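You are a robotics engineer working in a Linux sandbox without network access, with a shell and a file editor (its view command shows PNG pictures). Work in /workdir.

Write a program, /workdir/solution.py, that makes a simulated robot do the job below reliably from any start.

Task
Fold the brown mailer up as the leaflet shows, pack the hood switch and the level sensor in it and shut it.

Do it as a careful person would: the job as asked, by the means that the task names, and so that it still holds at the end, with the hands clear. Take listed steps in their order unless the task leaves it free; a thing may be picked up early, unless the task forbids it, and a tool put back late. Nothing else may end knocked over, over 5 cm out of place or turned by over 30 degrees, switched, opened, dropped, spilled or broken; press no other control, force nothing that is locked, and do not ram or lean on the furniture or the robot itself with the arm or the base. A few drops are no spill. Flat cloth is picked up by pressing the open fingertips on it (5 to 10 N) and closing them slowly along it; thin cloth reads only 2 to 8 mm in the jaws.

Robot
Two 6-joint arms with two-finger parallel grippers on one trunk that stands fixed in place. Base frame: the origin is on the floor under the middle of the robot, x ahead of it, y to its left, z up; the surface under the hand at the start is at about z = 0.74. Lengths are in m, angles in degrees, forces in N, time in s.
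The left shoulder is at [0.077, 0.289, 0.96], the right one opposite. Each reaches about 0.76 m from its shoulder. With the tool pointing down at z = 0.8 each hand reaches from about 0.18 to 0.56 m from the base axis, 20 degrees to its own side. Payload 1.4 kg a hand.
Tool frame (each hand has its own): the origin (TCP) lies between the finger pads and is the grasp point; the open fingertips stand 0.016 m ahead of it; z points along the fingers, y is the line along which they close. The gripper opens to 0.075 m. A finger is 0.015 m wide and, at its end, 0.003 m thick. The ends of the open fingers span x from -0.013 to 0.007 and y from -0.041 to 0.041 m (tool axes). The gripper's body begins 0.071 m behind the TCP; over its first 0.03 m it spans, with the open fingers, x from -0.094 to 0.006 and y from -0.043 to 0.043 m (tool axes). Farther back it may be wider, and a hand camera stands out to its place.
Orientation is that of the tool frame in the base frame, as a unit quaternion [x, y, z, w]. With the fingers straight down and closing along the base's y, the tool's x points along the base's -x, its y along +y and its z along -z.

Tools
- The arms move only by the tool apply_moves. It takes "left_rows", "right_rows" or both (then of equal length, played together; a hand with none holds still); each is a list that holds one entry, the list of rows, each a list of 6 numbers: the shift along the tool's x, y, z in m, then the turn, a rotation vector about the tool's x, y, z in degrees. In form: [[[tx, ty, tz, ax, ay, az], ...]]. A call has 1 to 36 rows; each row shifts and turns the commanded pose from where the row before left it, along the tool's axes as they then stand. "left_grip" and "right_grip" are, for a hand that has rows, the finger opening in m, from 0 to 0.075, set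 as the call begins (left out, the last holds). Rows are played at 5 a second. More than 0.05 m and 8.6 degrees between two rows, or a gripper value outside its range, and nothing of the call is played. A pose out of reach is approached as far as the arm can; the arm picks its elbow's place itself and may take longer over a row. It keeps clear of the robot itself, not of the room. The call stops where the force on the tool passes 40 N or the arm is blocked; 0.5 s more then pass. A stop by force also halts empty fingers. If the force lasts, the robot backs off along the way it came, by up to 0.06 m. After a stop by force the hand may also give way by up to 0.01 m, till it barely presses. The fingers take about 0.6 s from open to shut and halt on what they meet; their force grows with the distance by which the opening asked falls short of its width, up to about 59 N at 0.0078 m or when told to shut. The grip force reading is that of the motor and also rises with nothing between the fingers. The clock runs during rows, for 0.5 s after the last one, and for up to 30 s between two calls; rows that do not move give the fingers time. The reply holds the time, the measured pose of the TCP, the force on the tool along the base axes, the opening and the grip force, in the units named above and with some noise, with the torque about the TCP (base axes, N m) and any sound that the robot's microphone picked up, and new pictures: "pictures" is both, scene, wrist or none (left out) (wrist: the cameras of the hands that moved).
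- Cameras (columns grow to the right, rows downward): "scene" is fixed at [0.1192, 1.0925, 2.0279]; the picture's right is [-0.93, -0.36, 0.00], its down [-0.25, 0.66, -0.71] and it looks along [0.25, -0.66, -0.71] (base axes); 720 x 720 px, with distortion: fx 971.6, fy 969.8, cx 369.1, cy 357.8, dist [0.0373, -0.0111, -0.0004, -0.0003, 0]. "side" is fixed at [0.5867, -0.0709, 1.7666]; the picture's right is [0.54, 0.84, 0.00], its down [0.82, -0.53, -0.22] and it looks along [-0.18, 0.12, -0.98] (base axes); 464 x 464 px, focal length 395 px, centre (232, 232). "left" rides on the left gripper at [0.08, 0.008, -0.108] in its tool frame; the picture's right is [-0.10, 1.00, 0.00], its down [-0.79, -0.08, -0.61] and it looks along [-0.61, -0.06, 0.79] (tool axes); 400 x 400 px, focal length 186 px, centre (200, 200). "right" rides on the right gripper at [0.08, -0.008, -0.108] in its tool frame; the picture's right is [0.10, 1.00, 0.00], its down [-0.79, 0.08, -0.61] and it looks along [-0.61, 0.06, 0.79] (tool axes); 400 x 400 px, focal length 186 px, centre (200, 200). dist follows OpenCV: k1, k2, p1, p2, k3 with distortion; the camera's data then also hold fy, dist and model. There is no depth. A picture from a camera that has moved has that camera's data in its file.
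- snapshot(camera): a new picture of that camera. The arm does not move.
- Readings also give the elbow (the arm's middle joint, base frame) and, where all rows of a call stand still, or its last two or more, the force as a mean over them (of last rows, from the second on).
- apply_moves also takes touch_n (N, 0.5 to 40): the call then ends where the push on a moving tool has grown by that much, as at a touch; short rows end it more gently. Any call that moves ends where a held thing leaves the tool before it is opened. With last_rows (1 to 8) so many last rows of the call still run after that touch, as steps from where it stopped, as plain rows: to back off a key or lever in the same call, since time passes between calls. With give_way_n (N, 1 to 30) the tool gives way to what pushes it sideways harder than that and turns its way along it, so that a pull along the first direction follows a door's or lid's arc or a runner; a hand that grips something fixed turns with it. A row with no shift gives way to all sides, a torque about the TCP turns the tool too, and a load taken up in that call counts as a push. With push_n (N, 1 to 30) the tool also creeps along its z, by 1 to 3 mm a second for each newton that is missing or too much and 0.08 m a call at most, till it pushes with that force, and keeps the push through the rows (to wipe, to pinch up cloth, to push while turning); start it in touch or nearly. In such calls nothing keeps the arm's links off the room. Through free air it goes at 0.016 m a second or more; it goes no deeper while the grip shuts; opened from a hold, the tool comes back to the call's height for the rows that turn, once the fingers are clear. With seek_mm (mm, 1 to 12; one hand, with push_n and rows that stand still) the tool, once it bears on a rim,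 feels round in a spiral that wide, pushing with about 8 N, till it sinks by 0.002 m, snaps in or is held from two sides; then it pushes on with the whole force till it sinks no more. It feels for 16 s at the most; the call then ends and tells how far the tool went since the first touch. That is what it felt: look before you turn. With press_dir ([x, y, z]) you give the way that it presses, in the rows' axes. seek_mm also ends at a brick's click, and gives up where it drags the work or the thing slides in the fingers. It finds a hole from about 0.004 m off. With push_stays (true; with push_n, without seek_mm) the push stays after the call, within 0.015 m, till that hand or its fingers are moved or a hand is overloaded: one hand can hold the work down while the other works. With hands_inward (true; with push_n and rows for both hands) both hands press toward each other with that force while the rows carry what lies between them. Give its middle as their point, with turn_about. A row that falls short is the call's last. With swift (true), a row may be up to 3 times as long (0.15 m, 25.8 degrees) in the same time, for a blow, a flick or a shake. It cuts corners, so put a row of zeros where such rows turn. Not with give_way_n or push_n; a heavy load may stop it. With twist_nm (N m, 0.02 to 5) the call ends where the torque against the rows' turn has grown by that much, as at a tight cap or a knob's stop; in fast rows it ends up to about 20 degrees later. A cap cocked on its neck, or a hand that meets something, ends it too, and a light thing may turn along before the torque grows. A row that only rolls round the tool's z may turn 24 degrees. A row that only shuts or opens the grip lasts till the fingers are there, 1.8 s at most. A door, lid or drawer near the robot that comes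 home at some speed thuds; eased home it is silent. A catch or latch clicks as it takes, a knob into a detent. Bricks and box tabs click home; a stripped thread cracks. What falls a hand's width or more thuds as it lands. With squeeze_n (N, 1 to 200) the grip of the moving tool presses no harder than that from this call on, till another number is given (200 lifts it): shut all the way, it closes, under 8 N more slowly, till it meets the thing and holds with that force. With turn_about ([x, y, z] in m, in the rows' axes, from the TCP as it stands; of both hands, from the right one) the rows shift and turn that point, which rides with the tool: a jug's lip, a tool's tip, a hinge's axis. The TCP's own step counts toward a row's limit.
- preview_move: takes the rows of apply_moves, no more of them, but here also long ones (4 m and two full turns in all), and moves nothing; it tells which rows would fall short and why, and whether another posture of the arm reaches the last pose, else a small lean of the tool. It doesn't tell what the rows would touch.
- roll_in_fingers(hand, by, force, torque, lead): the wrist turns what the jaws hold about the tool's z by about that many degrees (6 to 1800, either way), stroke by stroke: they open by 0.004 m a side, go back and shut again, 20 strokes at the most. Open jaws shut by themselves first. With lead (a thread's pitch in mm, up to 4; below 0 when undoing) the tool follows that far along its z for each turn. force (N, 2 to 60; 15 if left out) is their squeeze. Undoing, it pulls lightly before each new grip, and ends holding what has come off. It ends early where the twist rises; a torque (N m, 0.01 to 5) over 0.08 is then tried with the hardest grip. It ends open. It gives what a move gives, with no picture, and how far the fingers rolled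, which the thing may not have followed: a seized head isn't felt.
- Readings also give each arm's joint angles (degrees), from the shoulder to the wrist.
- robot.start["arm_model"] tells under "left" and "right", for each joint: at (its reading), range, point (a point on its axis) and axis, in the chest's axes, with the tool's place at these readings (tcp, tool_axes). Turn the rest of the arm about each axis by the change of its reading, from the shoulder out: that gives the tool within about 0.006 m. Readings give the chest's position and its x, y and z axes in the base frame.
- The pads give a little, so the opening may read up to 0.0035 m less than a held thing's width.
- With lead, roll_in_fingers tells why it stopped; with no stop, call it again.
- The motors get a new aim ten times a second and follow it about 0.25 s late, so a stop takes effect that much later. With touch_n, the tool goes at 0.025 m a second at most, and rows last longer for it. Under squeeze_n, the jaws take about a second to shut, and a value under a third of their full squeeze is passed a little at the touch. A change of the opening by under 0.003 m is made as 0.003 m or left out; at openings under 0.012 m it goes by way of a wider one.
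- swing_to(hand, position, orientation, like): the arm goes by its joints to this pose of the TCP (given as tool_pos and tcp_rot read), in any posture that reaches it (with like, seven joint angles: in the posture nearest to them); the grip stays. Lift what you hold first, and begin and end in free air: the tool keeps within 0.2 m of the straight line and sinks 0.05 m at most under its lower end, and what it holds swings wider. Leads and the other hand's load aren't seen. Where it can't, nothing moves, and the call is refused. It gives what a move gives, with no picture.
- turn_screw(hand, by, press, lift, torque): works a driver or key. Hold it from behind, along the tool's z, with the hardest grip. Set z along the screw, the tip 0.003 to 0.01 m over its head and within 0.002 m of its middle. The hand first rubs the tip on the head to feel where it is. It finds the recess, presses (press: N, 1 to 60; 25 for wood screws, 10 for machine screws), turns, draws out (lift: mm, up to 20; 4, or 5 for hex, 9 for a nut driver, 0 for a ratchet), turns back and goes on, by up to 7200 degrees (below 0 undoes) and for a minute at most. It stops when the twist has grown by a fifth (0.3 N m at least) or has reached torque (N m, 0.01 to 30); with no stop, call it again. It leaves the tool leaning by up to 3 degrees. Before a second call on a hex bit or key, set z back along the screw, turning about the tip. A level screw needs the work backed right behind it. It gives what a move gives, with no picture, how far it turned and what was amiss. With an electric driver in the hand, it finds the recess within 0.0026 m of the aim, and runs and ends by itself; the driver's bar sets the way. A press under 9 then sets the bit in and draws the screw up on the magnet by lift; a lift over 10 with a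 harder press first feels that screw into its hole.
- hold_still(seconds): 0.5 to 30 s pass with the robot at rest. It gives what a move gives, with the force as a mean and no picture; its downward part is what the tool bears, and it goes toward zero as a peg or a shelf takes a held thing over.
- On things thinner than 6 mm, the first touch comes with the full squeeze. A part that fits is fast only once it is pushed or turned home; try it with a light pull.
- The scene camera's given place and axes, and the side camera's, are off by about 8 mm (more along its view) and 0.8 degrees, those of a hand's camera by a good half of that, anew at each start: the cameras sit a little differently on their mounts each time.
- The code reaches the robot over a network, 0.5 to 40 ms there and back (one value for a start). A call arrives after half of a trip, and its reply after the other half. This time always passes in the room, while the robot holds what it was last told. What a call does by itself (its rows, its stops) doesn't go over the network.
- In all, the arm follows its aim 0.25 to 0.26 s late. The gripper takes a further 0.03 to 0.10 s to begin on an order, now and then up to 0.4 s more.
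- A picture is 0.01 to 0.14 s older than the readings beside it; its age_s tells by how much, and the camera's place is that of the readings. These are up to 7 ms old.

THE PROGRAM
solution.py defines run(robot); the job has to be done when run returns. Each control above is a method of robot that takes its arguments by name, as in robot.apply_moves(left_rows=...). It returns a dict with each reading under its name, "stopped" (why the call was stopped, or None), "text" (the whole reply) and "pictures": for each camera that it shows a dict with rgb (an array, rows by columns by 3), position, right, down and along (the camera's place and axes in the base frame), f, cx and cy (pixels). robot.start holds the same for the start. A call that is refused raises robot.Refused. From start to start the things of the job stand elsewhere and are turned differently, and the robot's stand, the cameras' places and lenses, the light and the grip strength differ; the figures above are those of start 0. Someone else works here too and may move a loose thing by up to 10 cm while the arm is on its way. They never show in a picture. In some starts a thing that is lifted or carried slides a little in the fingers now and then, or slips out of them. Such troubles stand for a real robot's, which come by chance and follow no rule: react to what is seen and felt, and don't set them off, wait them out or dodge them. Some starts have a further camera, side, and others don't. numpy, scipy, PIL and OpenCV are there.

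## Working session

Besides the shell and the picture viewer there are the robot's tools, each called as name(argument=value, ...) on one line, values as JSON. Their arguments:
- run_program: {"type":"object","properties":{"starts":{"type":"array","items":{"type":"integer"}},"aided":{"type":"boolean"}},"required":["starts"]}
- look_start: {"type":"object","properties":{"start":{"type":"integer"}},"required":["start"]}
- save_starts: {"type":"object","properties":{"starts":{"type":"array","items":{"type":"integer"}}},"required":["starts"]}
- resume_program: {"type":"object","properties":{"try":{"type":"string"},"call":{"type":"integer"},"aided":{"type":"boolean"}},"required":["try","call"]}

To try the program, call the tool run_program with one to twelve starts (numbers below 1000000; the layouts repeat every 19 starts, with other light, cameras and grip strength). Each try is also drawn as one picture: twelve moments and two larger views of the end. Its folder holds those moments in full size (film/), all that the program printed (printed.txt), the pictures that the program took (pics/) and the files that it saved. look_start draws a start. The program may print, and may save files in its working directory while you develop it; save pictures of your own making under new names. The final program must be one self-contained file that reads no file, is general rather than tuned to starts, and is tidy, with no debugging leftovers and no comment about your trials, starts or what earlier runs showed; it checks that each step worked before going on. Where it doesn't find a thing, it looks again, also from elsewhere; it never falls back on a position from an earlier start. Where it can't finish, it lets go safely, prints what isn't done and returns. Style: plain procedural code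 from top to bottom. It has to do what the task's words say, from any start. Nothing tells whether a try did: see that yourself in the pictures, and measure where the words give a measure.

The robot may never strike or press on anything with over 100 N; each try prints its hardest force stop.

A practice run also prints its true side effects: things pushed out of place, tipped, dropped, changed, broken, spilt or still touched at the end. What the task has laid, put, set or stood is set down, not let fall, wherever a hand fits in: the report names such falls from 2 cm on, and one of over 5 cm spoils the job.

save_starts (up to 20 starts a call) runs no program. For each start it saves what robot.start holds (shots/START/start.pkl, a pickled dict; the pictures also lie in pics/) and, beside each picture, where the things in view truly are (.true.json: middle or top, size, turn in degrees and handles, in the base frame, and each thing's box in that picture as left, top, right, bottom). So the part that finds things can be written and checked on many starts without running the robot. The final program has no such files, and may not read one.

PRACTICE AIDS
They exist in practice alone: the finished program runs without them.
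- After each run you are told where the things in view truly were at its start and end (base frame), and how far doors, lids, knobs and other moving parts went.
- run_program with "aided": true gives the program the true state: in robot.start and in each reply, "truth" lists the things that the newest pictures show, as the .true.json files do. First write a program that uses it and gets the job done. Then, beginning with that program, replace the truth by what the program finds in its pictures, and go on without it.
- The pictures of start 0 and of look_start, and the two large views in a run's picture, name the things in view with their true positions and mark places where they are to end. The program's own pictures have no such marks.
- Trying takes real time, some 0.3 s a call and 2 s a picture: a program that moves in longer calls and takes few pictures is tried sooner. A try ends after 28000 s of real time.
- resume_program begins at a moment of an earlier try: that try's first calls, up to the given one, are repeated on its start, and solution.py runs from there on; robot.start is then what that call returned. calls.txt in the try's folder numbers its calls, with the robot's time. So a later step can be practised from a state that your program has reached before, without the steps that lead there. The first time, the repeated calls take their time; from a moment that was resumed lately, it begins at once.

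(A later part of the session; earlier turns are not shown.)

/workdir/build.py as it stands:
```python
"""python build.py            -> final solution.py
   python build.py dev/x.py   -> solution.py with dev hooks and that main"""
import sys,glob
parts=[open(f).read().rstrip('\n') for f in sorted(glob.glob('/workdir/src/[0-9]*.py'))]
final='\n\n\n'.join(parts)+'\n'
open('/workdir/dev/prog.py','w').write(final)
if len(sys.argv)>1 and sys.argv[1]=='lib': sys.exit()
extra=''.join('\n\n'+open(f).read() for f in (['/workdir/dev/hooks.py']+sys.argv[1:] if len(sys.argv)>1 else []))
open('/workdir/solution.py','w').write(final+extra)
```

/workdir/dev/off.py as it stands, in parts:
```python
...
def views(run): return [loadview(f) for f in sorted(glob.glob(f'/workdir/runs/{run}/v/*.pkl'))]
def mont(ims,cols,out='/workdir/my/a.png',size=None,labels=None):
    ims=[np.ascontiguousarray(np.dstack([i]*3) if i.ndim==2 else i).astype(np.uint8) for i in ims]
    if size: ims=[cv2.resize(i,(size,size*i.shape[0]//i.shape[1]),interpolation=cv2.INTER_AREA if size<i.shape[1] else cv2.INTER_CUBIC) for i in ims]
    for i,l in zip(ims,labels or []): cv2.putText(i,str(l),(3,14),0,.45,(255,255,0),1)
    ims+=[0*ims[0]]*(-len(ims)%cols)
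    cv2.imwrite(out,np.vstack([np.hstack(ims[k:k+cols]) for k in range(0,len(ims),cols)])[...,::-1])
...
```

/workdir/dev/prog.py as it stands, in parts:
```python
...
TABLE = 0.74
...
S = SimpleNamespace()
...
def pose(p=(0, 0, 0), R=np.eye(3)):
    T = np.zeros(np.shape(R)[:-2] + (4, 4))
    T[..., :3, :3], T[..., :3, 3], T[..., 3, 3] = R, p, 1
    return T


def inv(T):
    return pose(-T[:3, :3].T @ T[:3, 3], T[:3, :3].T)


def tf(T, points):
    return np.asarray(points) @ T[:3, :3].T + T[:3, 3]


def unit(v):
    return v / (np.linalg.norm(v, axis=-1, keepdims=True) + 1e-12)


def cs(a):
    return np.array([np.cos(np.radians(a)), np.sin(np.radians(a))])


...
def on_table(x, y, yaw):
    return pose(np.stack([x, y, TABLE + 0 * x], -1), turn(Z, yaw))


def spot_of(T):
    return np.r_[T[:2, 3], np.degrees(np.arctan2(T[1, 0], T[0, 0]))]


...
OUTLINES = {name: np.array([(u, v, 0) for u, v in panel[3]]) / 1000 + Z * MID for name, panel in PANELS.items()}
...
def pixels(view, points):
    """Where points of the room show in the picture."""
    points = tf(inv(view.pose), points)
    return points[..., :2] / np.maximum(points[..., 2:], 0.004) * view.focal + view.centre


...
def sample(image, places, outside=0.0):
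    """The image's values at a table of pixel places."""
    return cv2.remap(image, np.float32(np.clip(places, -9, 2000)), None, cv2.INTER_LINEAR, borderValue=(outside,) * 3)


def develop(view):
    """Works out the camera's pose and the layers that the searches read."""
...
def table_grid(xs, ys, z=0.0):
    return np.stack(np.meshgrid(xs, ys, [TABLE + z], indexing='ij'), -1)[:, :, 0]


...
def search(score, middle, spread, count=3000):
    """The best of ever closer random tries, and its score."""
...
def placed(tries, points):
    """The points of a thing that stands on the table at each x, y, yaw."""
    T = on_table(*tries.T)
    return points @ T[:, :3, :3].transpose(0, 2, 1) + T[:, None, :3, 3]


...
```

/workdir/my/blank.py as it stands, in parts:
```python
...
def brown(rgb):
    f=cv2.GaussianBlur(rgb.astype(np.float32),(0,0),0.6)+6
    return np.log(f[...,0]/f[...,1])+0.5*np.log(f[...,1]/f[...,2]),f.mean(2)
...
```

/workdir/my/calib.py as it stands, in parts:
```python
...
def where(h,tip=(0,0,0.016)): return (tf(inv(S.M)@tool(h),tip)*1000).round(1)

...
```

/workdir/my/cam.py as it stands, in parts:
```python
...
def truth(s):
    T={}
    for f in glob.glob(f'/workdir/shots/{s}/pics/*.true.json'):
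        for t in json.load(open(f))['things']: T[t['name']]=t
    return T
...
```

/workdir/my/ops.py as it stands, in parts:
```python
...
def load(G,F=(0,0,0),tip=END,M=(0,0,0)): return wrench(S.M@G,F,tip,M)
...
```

View /workdir/my/a.png

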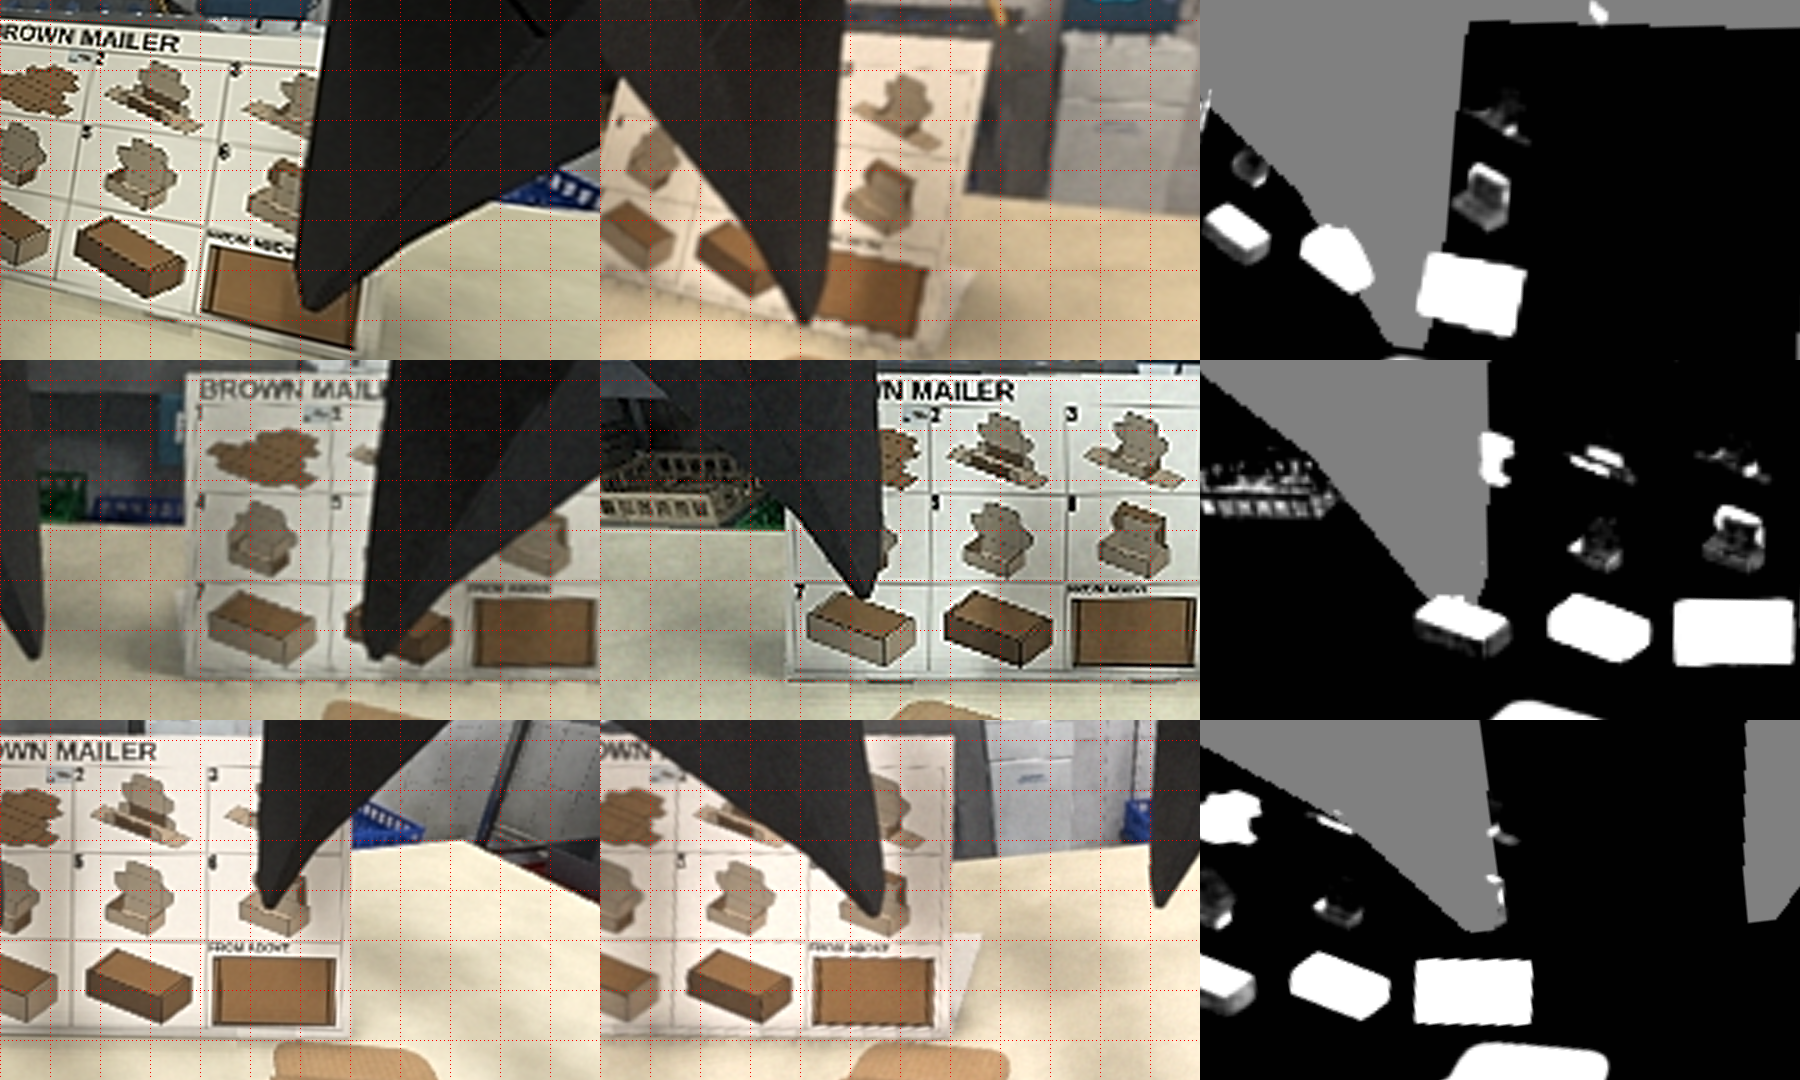

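```bash
cd /workdir; cat > /tmp/t5.py <<'EOF'
exec(open('/workdir/dev/off.py').read())
ims=[[],[],[],[],[]]
for s in range(19,29):
    V=views(f'076_start{s}');vars(S).update(pickle.load(open(f'/tmp/S{s}.pkl','rb')))
    for k,(name,v,z) in enumerate((('hood switch',V[2],.008),('level sensor',V[5],.015))):
        develop(v);t=v.truth[name];g=np.arange(.06,-.06,-.12/180);G=tf(on_table(*t['centre'][:2],t['yaw']),table_grid(g,g,z-TABLE));q=pixels(v,G)
        ims[2*k].append(sample(v.rgb,q));f=sample(v.light,q) if k==0 else sample(v.hue,q);ref=np.median(f) if k==0 else S.brown[v.camera]-.31;d=ref-f
        ims[2*k+1].append(np.dstack([d>x for x in((.6,.9,1.2),(.3,.45,.6))[k]])*255)
    G=table_grid(np.arange(.9,0,-.005),np.arange(.7,-.7,-1.4/180));a=0;n=1e-3
    for v in V[:6]:
        develop(v);q=pixels(v,G);a=a+sample(np.float32((v.hue>S.brown[v.camera]-.42)|(v.light>np.log(225)))*v.clear,q);n=n+sample(v.clear,q)
    ims[4].append(np.dstack([a/n*255,a/n*255,np.where(n<.5,120,a/n*255)])[:180,:180])
mont(sum(ims,[]),10)
EOF
python /tmp/t5.py
```

```text
(no output)
```

View /workdir/my/a.png

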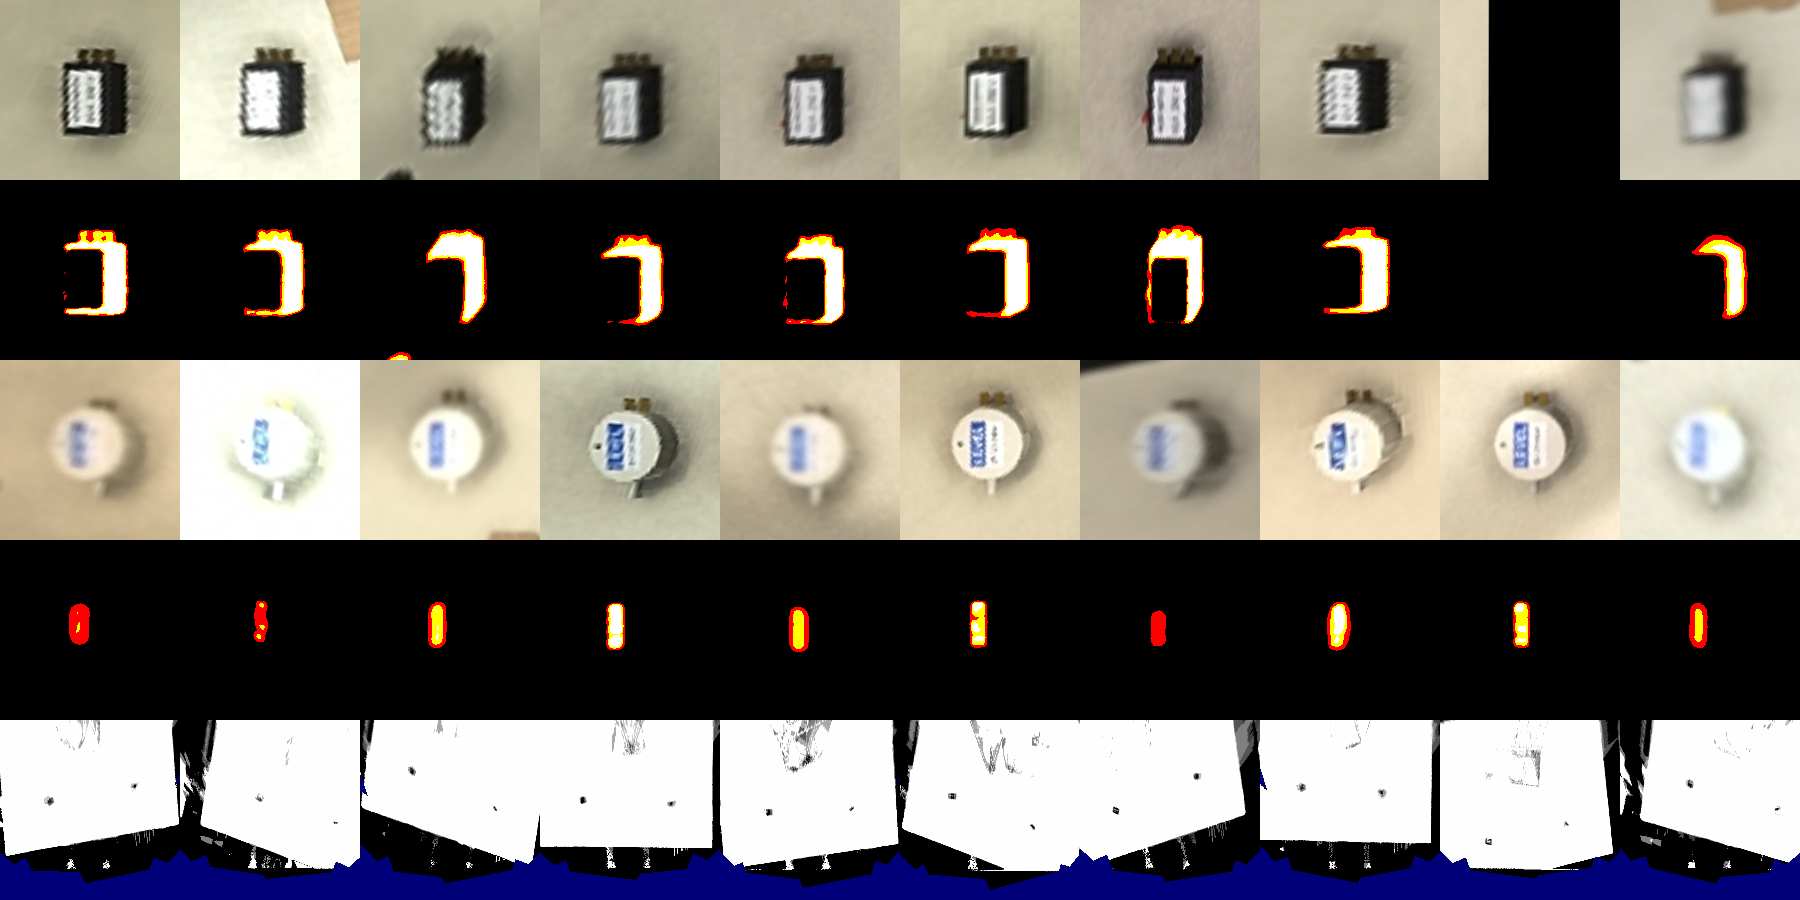

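```bash
cd /workdir; cat > src/45_room.py <<'EOF'
# ---------------------------------------------------------------- the table, the leaflet and the two parts

# name: the width that the jaws read, and the height of what is looked for
PARTS = {'hood switch': (0.0295, 0.008), 'level sensor': (0.0464, 0.017)}
# Points on the leaflet's page in mm, leftward and upward: on its brown drawings, and on the paper round them.
DRAWN = [(-90, 22), (-140, 22), (-190, 22), (-90, 73), (-140, 73), (-190, 73), (38, 56), (15, 77), (-25, 27),
         (-45, 48), (165, 68), (135, 65), (105, 55), (160, 220), (130, 222), (100, 225)]
PAPER = [(v, h) for v in (-180, -100, 0, 135) for h in (2, 98)] + [(v, h) for v in (-214, -67, 68, 205) for h in (25, 70)]
SLANT = 30


def like_table(view):
    return (view.hue > S.brown[view.camera] - 0.43) | (view.light > np.log(225))


def find_table(views):
    """The table's outline as rows of an inward normal and an offset."""
    grid = table_grid(np.arange(0.05, 0.9, 0.005), np.arange(-0.75, 0.75, 0.005))
    votes = sum(sample(np.float32(like_table(view) - 0.5) * view.clear, pixels(view, grid)) for view in views)
    top = cv2.morphologyEx(np.uint8(votes > 0), cv2.MORPH_OPEN, np.ones((15, 15)))
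    contours = cv2.findContours(top, cv2.RETR_EXTERNAL, cv2.CHAIN_APPROX_SIMPLE)[0]
    columns, rows = cv2.approxPolyDP(cv2.convexHull(max(contours, key=cv2.contourArea)), 1.5, True)[:, 0].T
    corners = grid[rows, columns]
    inward = np.cross(Z, unit(np.roll(corners, -1, 0) - corners))
    inward *= np.sign(((corners.mean(0) - corners) * inward).sum(1))[:, None]
    return inward, (inward * corners).sum(1)


def table_room(points):
    return (points @ S.table[0].T - S.table[1]).min(-1)


def find_leaflet(views):
    left, up = np.transpose(DRAWN + PAPER) / 1000
    points = np.c_[up * cs(SLANT)[1], left, up * cs(SLANT)[0]]
    signs = np.repeat([1, -1], [len(DRAWN), len(PAPER)]) / len(points)
    best, score = search(lambda tries: sum(sample(view.card, pixels(view, placed(tries, points))) @ signs
                                           for view in views), (0.68, 0, 0), (0.27, 0.5, 45), 12000)
    return on_table(*best), score


def leaflet_room(points):
    u, v, z = np.moveaxis(tf(inv(S.leaflet), points), -1, 0)
    return np.max([z * cs(SLANT)[1] - u * cs(SLANT)[0], abs(v) - 0.21, z - 0.265, u - 0.2], 0)


def spot_part(name, view):
    """The middle and the long axis of the black switch or of the sensor's blue label, with how plain it is."""
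    grid = table_grid(np.arange(0.15, 0.8, 0.0015), np.arange(-0.7, 0.7, 0.0015), PARTS[name][1])
    places = pixels(view, grid)
    usable = (sample(view.clear, places) > 0.9) & (table_room(grid) > 0.008) & (leaflet_room(grid) > 0)
    if not usable.any():
        return None
    dark = name == 'hood switch'
    layer = sample(view.light if dark else np.minimum(view.hue, S.brown[view.camera] - 0.31), places)
    level = np.median(layer[usable])
    layer = np.where(usable, level - layer, 0)
    layer -= (cv2.medianBlur(np.uint8(np.clip(layer * 100 + 128, 0, 255)), 91) - np.float32(128)) / 100
    light, card = sample(view.light, places), sample(view.card, places) > 0
    layer *= ~card if dark else light > np.median(light[usable]) - 0.8
    mark = np.maximum(layer - (0.75 if dark else 0.26), 0)
    plain = cv2.GaussianBlur(mark, (0, 0), 8 if dark else 4) * cv2.erode(np.uint8(usable), np.ones((31, 31)))
    near = np.linalg.norm(grid - grid.reshape(-1, 3)[plain.argmax()], axis=-1) < (0.05 if dark else 0.024)
    if plain.max() < (0.05 if dark else 0.025):
        return None
    if dark:
        body = near & usable & ((layer > 0.5) | (sample(np.float32(like_table(view)), places) < 0.5))
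        body = cv2.morphologyEx(np.uint8(body), cv2.MORPH_OPEN, np.ones((2, 2))) > 0
        middle, size, yaw = cv2.minAreaRect(np.float32(grid[body | (near & (mark > 0))][:, :2] * 1000))
        middle, yaw = np.array(middle) / 1000, yaw + 90 * (size[1] > size[0])
        fits = 38 < max(size) < 85 and 18 < min(size) < 62
    else:
        middle = np.average(grid[near][:, :2], 0, np.clip(layer[near] - 0.1, 0, 0.08))
        spread, axes = np.linalg.eigh(np.cov(grid[near][:, :2].T, aweights=np.minimum(mark[near], 0.1)))
        yaw, fits = np.degrees(np.arctan2(axes[1, 1], axes[0, 1])), 0.005 < np.sqrt(spread[1]) < 0.0115
    nearness = 1 / np.linalg.norm(np.r_[middle, TABLE] - view.pose[:3, 3])
    return (plain.max() * nearness, on_table(*middle, yaw)) if fits else None
EOF
cat > /tmp/t5.py <<'EOF'
exec(open('/workdir/dev/off.py').read())
for s in range(19,29):
    V=views(f'076_start{s}');vars(S).update(pickle.load(open(f'/tmp/S{s}.pkl','rb')));V=[develop(v) for v in V];t0=time.time()
    S.table=find_table(V[:6]);S.leaflet,sc=find_leaflet(V[:6]);t1=time.time()
    blank=tf(S.M,np.vstack(list(OUTLINES.values())))
    print(s,'leaflet',spot_of(S.leaflet),'%.2f'%sc,'gap %.0f edge %.0f'%(leaflet_room(blank).min()*1000,table_room(blank).min()*1000),len(S.table[0]),'%.1fs'%(t1-t0))
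    for name in PARTS:
        t=V[-1].truth[name];T=on_table(*t['centre'][:2],t['yaw']);out=[]
        for i,v in enumerate(V):
            r=spot_part(name,v)
            if r: e=spot_of(inv(T)@r[1]);out.append('%d:%.2f(%.0f %.0f %.0f)'%(i,r[0],e[0]*1000,e[1]*1000,(e[2]+90)%180-90))
        print('   ',name[0],*out)
    pickle.dump(vars(S),open(f'/tmp/S{s}.pkl','wb'))
print((time.time()-t1)/len(V)/2)
EOF
python /tmp/t5.py
```

```text
19 leaflet [ 0.736  0.149 -3.107] 3.00 gap 30 edge 28 5 0.2s
    h 0:0.59(3 -3 -89) 1:0.53(-11 5 -0) 2:0.84(-5 -2 1) 3:0.31(-1 -1 -68) 4:0.85(-5 -2 -0) 11:0.55(-7 -0 -27) 14:1.08(-6 -2 -9)
    l 3:0.25(2 1 1) 5:0.21(4 2 0) 6:0.24(3 3 4) 10:0.39(3 3 7)
20 leaflet [ 0.642 -0.327  5.247] 3.40 gap 13 edge 46 10 0.2s
    h 0:0.71(-5 -2 -2) 1:0.21(-6 -9 18) 2:0.65(-4 -2 -2) 3:0.24(-6 -0 -1) 4:0.84(-8 1 -1) 7:0.63(9 0 -81) 8:0.95(-6 -0 3) 9:0.83(-3 -2 -2) 12:0.69(3 1 -1) 15:0.80(-2 -0 -8)
    l 9:0.17(5 6 3)
21 leaflet [  0.744  -0.07  -16.511] 3.15 gap 48 edge -5 10 0.2s
    h 0:0.83(-3 -3 3) 1:0.08(-3 -5 5) 2:0.66(-6 -4 6) 3:0.05(-363 -74 -75) 15:0.32(-6 -3 -3)
    l 3:0.31(4 3 -1) 5:0.36(4 3 -1) 6:0.12(4 3 7) 9:0.40(5 5 2) 10:0.23(7 6 3)
22 leaflet [ 0.723 -0.063  0.283] 3.50 gap 35 edge 31 5 0.2s
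    h 2:0.67(-7 0 -1) 3:0.13(638 -134 -9) 4:0.71(-6 -2 -4) 5:0.13(641 -135 7) 9:0.26(635 -133 18) 10:0.22(631 -134 7) 11:1.24(-4 -3 -9) 14:1.22(-8 1 0)
    l 3:0.39(2 7 1) 5:0.59(3 6 -1) 9:0.23(1 8 4) 10:0.26(1 5 5)
23 leaflet [ 0.678 -0.017 21.752] 3.17 gap 43 edge 30 7 0.2s
    h 1:0.23(-8 -3 -0) 2:0.69(-7 -2 -2) 11:0.17(1 -4 -5) 14:0.58(-11 -2 -5)
    l 5:0.32(-0 4 1) 6:0.17(2 1 -5) 10:0.38(4 5 1)
24 leaflet [ 0.613 -0.197 -0.324] 3.25 gap -0 edge 45 11 0.2s
    h 0:0.91(-0 -6 -0) 1:0.46(-1 -5 4) 2:0.87(-6 -5 -2) 3:0.41(-4 -6 4) 4:1.02(-3 -5 -0) 8:1.82(-0 -4 -1) 9:1.57(-2 -4 2) 12:0.23(4 -11 -6) 15:1.00(-7 -3 4)
    l 3:0.48(5 4 1) 5:0.48(5 3 -0)
25 leaflet [ 0.688  0.231 17.254] 3.04 gap 33 edge 7 7 0.2s
    h 0:0.53(-4 -2 2) 2:0.49(-4 -2 1) 4:0.75(-4 -3 -2) 11:0.16(9 -2 7) 14:0.28(-1 0 -2)
    l 1:0.07(3 3 3) 2:0.19(2 4 7) 3:0.11(4 5 5) 5:0.10(2 4 -1) 7:0.10(4 3 7) 10:0.27(-0 2 7)
26 leaflet [ 0.717  0.108 17.038] 3.41 gap 34 edge 17 4 0.2s
    h 1:0.77(-4 -0 -0) 2:0.83(-4 -3 0) 3:0.41(2 -3 -73) 4:0.87(-0 -3 1) 7:0.07(829 -543 69) 11:0.84(-4 -2 0) 12:0.39(5 -2 -45) 13:1.48(-2 -5 -48)
    l 0:0.20(8 4 2) 1:0.32(4 3 -1) 2:0.25(4 2 7) 3:0.35(5 4 -0) 5:0.47(5 2 -3) 6:0.15(8 4 12) 10:0.24(4 4 8)
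27 leaflet [ 0.577  0.144 -2.29 ] 3.83 gap 9 edge 35 9 0.2s
    h 0:0.12(829 543 -78) 4:0.39(-7 -4 0) 11:0.25(-8 -1 -2) 14:0.54(-5 -0 -5)
    l 1:0.15(1 2 -1) 3:0.15(5 2 -1) 5:0.43(5 1 0) 6:0.06(6 3 7)
28 leaflet [  0.702  -0.201 -14.535] 3.44 gap 11 edge 63 7 0.2s
    h 0:0.40(-6 -3 -0) 2:0.43(-6 -4 -4) 3:0.16(-5 -4 2) 4:0.55(-5 -4 0) 8:0.70(6 -5 -40) 9:0.16(-9 -3 1) 10:0.13(-4 -0 2) 13:0.30(-9 -2 -4)
    l 1:0.12(1 7 1) 3:0.23(3 3 3) 5:0.20(2 6 -0)
0.07834496668406896
```

```bash
cd /workdir && ls src dev my && wc -l src/* my/*.py && cat src/00_maths.py src/10_arm.py
```

```text
dev:
dry.py
hooks.py
m_survey.py
off.py
prog.py

my:
__pycache__
a.png
an1.py
an2.py
an3.py
an4.py
an5.py
an6.py
an7.py
an8.py
avg.npy
b.png
blank.py
box.py
cal.pkl
calib.py
cam.py
core.py
design.py
feas.py
geo1.py
lib.py
mont.py
ops.py
plot.py
steps.py
t1.py
t2.py
top.py
ws.py

src:
00_maths.py
10_arm.py
20_model.py
30_sight.py
40_calibrate.py
45_room.py
   109 src/00_maths.py
   243 src/10_arm.py
    61 src/20_model.py
   228 src/30_sight.py
    55 src/40_calibrate.py
    77 src/45_room.py
    24 my/an1.py
    16 my/an2.py
    28 my/an3.py
    15 my/an4.py
    18 my/an5.py
    32 my/an6.py
    25 my/an7.py
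     7 my/an8.py
    71 my/blank.py
   114 my/box.py
    64 my/calib.py
    21 my/cam.py
   164 my/core.py
    53 my/design.py
    41 my/feas.py
    16 my/geo1.py
   128 my/lib.py
    12 my/mont.py
   115 my/ops.py
    19 my/plot.py
   486 my/steps.py
    10 my/t1.py
    13 my/t2.py
    15 my/top.py
     9 my/ws.py
  2289 total
"""Folds the brown mailer, packs the hood switch and the level sensor in it and shuts it.

Lengths are in m and angles in degrees; only joint angles and rotation vectors are in radians.
The mailer's frame lies on the table under the middle of its base, x toward the lid, y to its left.
"""
from types import SimpleNamespace

import cv2
import numpy as np
from scipy.linalg import block_diag
from scipy.spatial.transform import Rotation

X, Y, Z = np.eye(3)
HANDS = ('left', 'right')
SIDE = {'left': 1, 'right': -1}
OTHER = {'left': 'right', 'right': 'left'}
TABLE = 0.74
DOWN = np.diag([-1.0, 1.0, -1.0])
TIP = np.array([0.003, 0, 0.016])

S = SimpleNamespace()


class Trouble(Exception):
    """A step cannot be finished."""


# ---------------------------------------------------------------- poses

def pose(p=(0, 0, 0), R=np.eye(3)):
    T = np.zeros(np.shape(R)[:-2] + (4, 4))
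    T[..., :3, :3], T[..., :3, 3], T[..., 3, 3] = R, p, 1
    return T


def inv(T):
    return pose(-T[:3, :3].T @ T[:3, 3], T[:3, :3].T)


def tf(T, points):
    return np.asarray(points) @ T[:3, :3].T + T[:3, 3]


def unit(v):
    return v / (np.linalg.norm(v, axis=-1, keepdims=True) + 1e-12)


def cs(a):
    return np.array([np.cos(np.radians(a)), np.sin(np.radians(a))])


def turn(axis, a):
    """Rotation about a unit axis; an array of angles gives an array of rotations."""
    K = np.cross(np.eye(3), axis)
    c, s = cs(a)[..., None, None]
    return np.eye(3) + s * K + (1 - c) * K @ K


def from_vector(w):
    return Rotation.from_rotvec(w).as_matrix()


def about(p, axis, a):
    R = turn(axis, a)
    return pose(p - R @ p, R)


def gap(A, B):
    """Shift and rotation vector that lead from B to A."""
    return np.r_[A[:3, 3] - B[:3, 3], Rotation.from_matrix(A[:3, :3] @ B[:3, :3].T).as_rotvec()]


def moved(T, e):
    return pose(T[:3, 3] + e[:3], from_vector(e[3:]) @ T[:3, :3])


def between(A, B, step=0.048, angle=8.4, least=1):
    """Poses from A (left out) to B, no farther apart than the step and the angle."""
    e = gap(B, A)
    n = int(np.ceil(max(np.linalg.norm(e[:3]) / step, np.degrees(np.linalg.norm(e[3:])) / angle, least, 1)))
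    return [moved(A, e * k / n) for k in range(1, n + 1)]


def on_table(x, y, yaw):
    return pose(np.stack([x, y, TABLE + 0 * x], -1), turn(Z, yaw))


def spot_of(T):
    return np.r_[T[:2, 3], np.degrees(np.arctan2(T[1, 0], T[0, 0]))]


def lean(*parts):
    """Direction of a tool that leans from upright toward each (direction, angle)."""
    return unit(-Z - sum(d * np.tan(np.radians(a)) for d, a in parts))


def facing(z, y, camera):
    """Tool axes: fingers along z, closing along y, the hand's camera toward that side."""
    y = unit(y) * np.sign(np.cross(y, z) @ camera)
    return np.c_[np.cross(y, unit(z)), y, unit(z)]


def tool_at(p, R, tip=TIP):
    return pose(p - R @ tip, R)


def finger(R, toward, width, x=0.004):
    """Tip of the finger that lies toward that direction, in the tool's axes."""
    return np.array([x, np.sign(R[:, 1] @ toward) * width / 2, TIP[2]])
# ---------------------------------------------------------------- arms

# The left arm with its joints at STRAIGHT; the right arm is its mirror image.
STRAIGHT = np.radians([0, 0, 90, 0, 90, 0])
LINKS = np.array([[0.06, 0.3, 0.96], [0.02, 0, 0], [0, 0, 0.264], [0.245, 0, 0.06], [0.074, 0, 0], [0, 0, 0]])
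AXES = (-Z, Y, Y, Y, Z, -X)
WRIST = np.array([-0.044, 0, -0.1663])
LIMITS = np.radians([[-148, -88, 28, -88, 2, -118], [173, 118, 175, 88, 178, 118]])
STIFFNESS = np.array([80, 80, 80, 10, 10, 10.0])
BACKLASH = np.radians([0.19, 0.09, 0.02, 0.07, 0.13, 0.09])
USUAL_ERRORS = np.array([0.3, 0.12, 0.15, 2.5, 1.2, 2.3, 1.2, 3, 0.8, 0.2, 0.2, 0.05, 0.6, 0.6, 0.6, 0.5, 0.5, 0.5])
PARK = {hand: pose([0.3, SIDE[hand] * 0.36, 0.97], DOWN) for hand in HANDS}


def mirrored(hand, T):
    m = np.array([1, SIDE[hand], 1, 1])
    return T * m * m[:, None]


def links(hand, q):
    """Frames of the six joints and of the tool."""
    frames = [np.eye(4)]
    for i in range(6):
        frames.append(frames[-1] @ pose(LINKS[i], turn(AXES[i], np.degrees(q[..., i] - STRAIGHT[i]))))
    frames.append(frames[-1] @ pose(R=turn(Y, 90)) @ pose(-WRIST))
    return [mirrored(hand, T) for T in frames[1:]]


def fk(hand, q):
    return links(hand, q)[-1]


def jacobian(hand, q):
    frames = links(hand, q)
    axes = np.array([T[:3, :3] @ (a * [SIDE[hand], 1, SIDE[hand]]) for T, a in zip(frames, AXES)])
    arms = np.array([frames[-1][:3, 3] - T[:3, 3] for T in frames[:-1]])
    return np.c_[np.cross(axes, arms), axes].T


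def ik(hand, T):
    """Joint angles for one pose or many; out of reach, the elbow is given as overstretched."""
    T = mirrored(hand, T)
    w = T[..., :3, 3] + T[..., :3, :3] @ WRIST - LINKS[0]
    bearing = np.arctan2(w[..., 1], w[..., 0])
    R = turn(Z, -np.degrees(bearing)) @ T[..., :3, :3]
    pitch = np.arctan2(-R[..., 2, 2], R[..., 0, 2])
    under = -np.sin(pitch)[..., None] * R[..., 0, :] - np.cos(pitch)[..., None] * R[..., 2, :]
    out = np.hypot(w[..., 0], w[..., 1]) - LINKS[1, 0] - LINKS[4, 0] * np.cos(pitch)
    up = w[..., 2] + LINKS[4, 0] * np.sin(pitch)
    far, upper, lower = np.hypot(out, up), LINKS[2, 2], np.linalg.norm(LINKS[3])
    rise = np.arccos(np.clip((upper ** 2 + far ** 2 - lower ** 2) / (2 * upper * far), -1, 1))
    fall = np.arccos(np.clip((lower ** 2 + far ** 2 - upper ** 2) / (2 * lower * far), -1, 1))
    shoulder = np.arctan2(out, up) - rise
    elbow = np.arctan2(LINKS[3, 2], LINKS[3, 0]) + rise + fall - 10 * np.maximum(far - upper - lower, 0)
    return np.stack([-bearing, shoulder, elbow, pitch - shoulder - elbow + np.pi / 2,
                     np.arccos(np.clip(-R[..., 1, 2], -1, 1)), np.arctan2(under[..., 1], under[..., 0])], -1)


def spare(q):
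    """Degrees that are left to the nearest joint stop."""
    return np.degrees(np.minimum(q - LIMITS[0], LIMITS[1] - q).min(-1))


def burdens(q):
    """A measure of the torque that the arm's own weight puts on each joint."""
    frames = links('left', q)
    elbow, wrist, palm = frames[2][:3, 3], frames[3][:3, 3], tf(frames[-1], [-0.04, 0, -0.1])

    def lever(j, p):
        return np.cross(p - frames[j][:3, 3], frames[j][:3, :3] @ AXES[j])[2]

    return np.array([0, 0.9 * lever(1, elbow) + 0.8 * lever(1, wrist) + 1.2 * lever(1, palm),
                     0.8 * lever(2, wrist) + 1.2 * lever(2, palm), 4 * lever(3, palm), 4 * lever(4, palm), 0])


def friction(q):
    """How far each joint trails its aim: the half width and the middle of its dead band."""
    burden = burdens(q)
    width = abs(burden) * [0, 1.25, 1, 1, 1, 0] + [0.44, 0.5, 0.6, 1.15, 1.03, 0.95]
    return np.radians(width), np.radians([0, -0.1 - 0.15 * burden[1], -0.18, 0, 0, 0])


def sag(q):
    return np.radians(burdens(q) * [0, 0.54, 0, 1.5, 1.4, 0])


def true_pose(hand, q):
    """Where the tool really is when its motors read q."""
    return S.stand[hand] @ fk(hand, q + S.offset[hand] + sag(q))


def reading_for(hand, T):
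    """The motor angles, sag aside, that put the tool at one pose or many."""
    return ik(hand, inv(S.stand[hand]) @ T) - S.offset[hand]


def adjust(hand, errors):
    """Sets an arm's calibration from its errors, counted in their usual sizes.

    The readings make up for an offset of the wrist's pitch by a fixed shift.
    """
    offset, shift, tilt, seat, aim = np.split(errors * USUAL_ERRORS, [6, 9, 12, 15])
    side = np.array([1, SIDE[hand], 1])
    shift = (shift + offset[3] * np.array([4.2, -0.4, -0.65]) + [-1, 1.8, -0.4]) * side / 1000
    tilt = from_vector(np.radians(tilt + [-0.13 * SIDE[hand], -1, 0]))
    S.errors[hand] = errors
    S.offset[hand] = np.radians(offset + [0, 0.5, -0.1, 0, 0, 0])
    S.stand[hand] = tool_at(LINKS[0] * side + shift, tilt, LINKS[0] * side)
    S.mount[hand] = tool_at(TIP + seat / 1000, from_vector(np.radians(aim))) @ S.seat[hand]


def read_pose(reply, hand):
    return pose(reply[hand + '_tool_pos'], Rotation.from_quat(reply[hand + '_tcp_rot']).as_matrix())


def camera_pose(picture):
    axes = np.c_[picture['right'], picture['down'], picture['along']]
    return pose(picture['position'], Rotation.from_matrix(axes).as_matrix())


def take(reply):
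    S.reply = reply
    S.clicks += 'click' in str(reply.get('heard'))
    for hand in HANDS:
        S.read[hand] = ik(hand, read_pose(reply, hand))
        S.lag[hand] = ik(hand, S.command[hand]) - S.read[hand]
        width, middle = friction(S.read[hand])
        S.slack[hand] = -BACKLASH * np.clip((S.lag[hand] - middle) / width, -1, 1)


def begin(robot):
    S.robot, S.clicks = robot, 0
    S.read, S.lag, S.slack, S.errors, S.offset, S.stand, S.mount = ({} for _ in range(7))
    S.command = {hand: read_pose(robot.start, hand) for hand in HANDS}
    S.load = {hand: np.zeros(6) for hand in HANDS}
    S.seat = {hand: inv(S.command[hand]) @ camera_pose(robot.start['pictures'][hand]) for hand in HANDS}
    for hand in HANDS:
        adjust(hand, 0 * USUAL_ERRORS)
    take(robot.start)


def joints(hand):
    return S.read[hand] + S.slack[hand]


def tool(hand):
    return true_pose(hand, joints(hand))


def opening(hand):
    return S.reply[hand + '_gripper_width']


def row(A, B):
    e = gap(inv(A) @ B, np.eye(4))
    return np.r_[e[:3], np.degrees(e[3:])].tolist()


def play(plan, **options):
    """Commands these poses, one a row. A stop drops the commands of both hands, so they are given anew."""
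    stops = 0
    while any(plan.values()):
        n = max(map(len, plan.values()))
        whole = {hand: plan.get(hand) or [S.command[hand]] for hand in HANDS}
        whole = {hand: way + way[-1:] * (n - len(way)) for hand, way in whole.items()}
        rows = {hand + '_rows': [list(map(row, [S.command[hand]] + whole[hand], whole[hand][:36]))] for hand in plan}
        reply = S.robot.apply_moves(**rows, **options)
        stopped, short = reply['stopped'], 'out of reach' in reply['text']
        for hand in HANDS if stopped else plan:
            S.command[hand] = read_pose(reply, hand) if stopped or short else whole[hand][:36][-1]
        take(reply)
        stops += bool(stopped)
        if short or stops > 5 or (stopped and 'left the tool' not in stopped):
            S.load = {hand: np.zeros(6) for hand in HANDS}
            raise Trouble(stopped or 'a pose was out of reach')
        if stopped:
            done = min(int(stopped.split('row ')[1].split()[0]), n) - 1 if 'row ' in stopped else 0
            plan = {hand: between(S.command[hand], way[done]) + way[done + 1:] for hand, way in whole.items()}
        else:
            plan = {hand: whole[hand][36:] for hand in plan}


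def aims(hand, way, step, angle):
    """Commands that take the soft arm along the way, a list of poses or of (pose, wrench)."""
    q, bore = joints(hand), S.load[hand]
    width, middle = friction(q)
    heading = np.clip((S.lag[hand] - middle - jacobian(hand, q).T @ bore / STIFFNESS) / width, -1, 1)
    here, commands = tool(hand), [S.command[hand]]
    for place in way:
        there, wrench = place if isinstance(place, tuple) else (place, np.zeros(6))
        poses = between(here, there, step, angle, np.linalg.norm(wrench - bore) / 3)
        for i, T in enumerate(poses):
            wanted = reading_for(hand, T)
            change = wanted - sag(wanted) - q
            q = q + change
            if spare(q) < -12 or abs(change).max() > 1:
                raise Trouble('the %s hand cannot reach a pose' % hand)
            heading += np.clip(abs(change) / 0.002, 0, 1) * (np.sign(change) - heading)
            width, middle = friction(q)
            strain = jacobian(hand, q).T @ (bore + (wrench - bore) * (i + 1) / len(poses)) / STIFFNESS
            aim = q + middle + (width + BACKLASH) * heading + strain
            commands += between(commands[-1], fk(hand, np.clip(aim, *LIMITS)))
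        here, bore = there, wrench
    S.load[hand] = bore
    return commands[1:]


def move(ways, step=0.04, angle=8, rest=0, width=None, squeeze=None):
    """Moves the hands along their ways; rest is the number of still rows at the end."""
    plan = {hand: aims(hand, way, step, angle) for hand, way in ways.items()}
    options = {} if width is None else {hand + '_grip': width for hand in plan}
    if squeeze:
        options['squeeze_n'] = squeeze
    play({hand: commands + commands[-1:] * rest for hand, commands in plan.items()}, **options)


def travel(hand, *way, width=None):
    """Through free air."""
    move({hand: way}, width=width, squeeze=None if width is None else 200)


def go(hand, *way, step=0.012, angle=6, rest=1, width=None, squeeze=None):
    """At the work."""
    move({hand: way}, step, angle, rest, width, squeeze)


def park(hand):
    travel(hand, PARK[hand])


def grip(hand, width=0, rows=2, squeeze=200):
    play({hand: [S.command[hand]] * rows}, squeeze_n=squeeze, **{hand + '_grip': width})


def let_go(hand, width, rows=2):
    """Takes the load off the arm and opens the fingers where they stand."""
    T = fk(hand, S.read[hand] + friction(joints(hand))[1])
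    S.load[hand] = np.zeros(6)
    play({hand: between(S.command[hand], T) + [T] * rows}, squeeze_n=200, **{hand + '_grip': min(width, 0.075)})


def wait(seconds):
    take(S.robot.hold_still(seconds=seconds))
```

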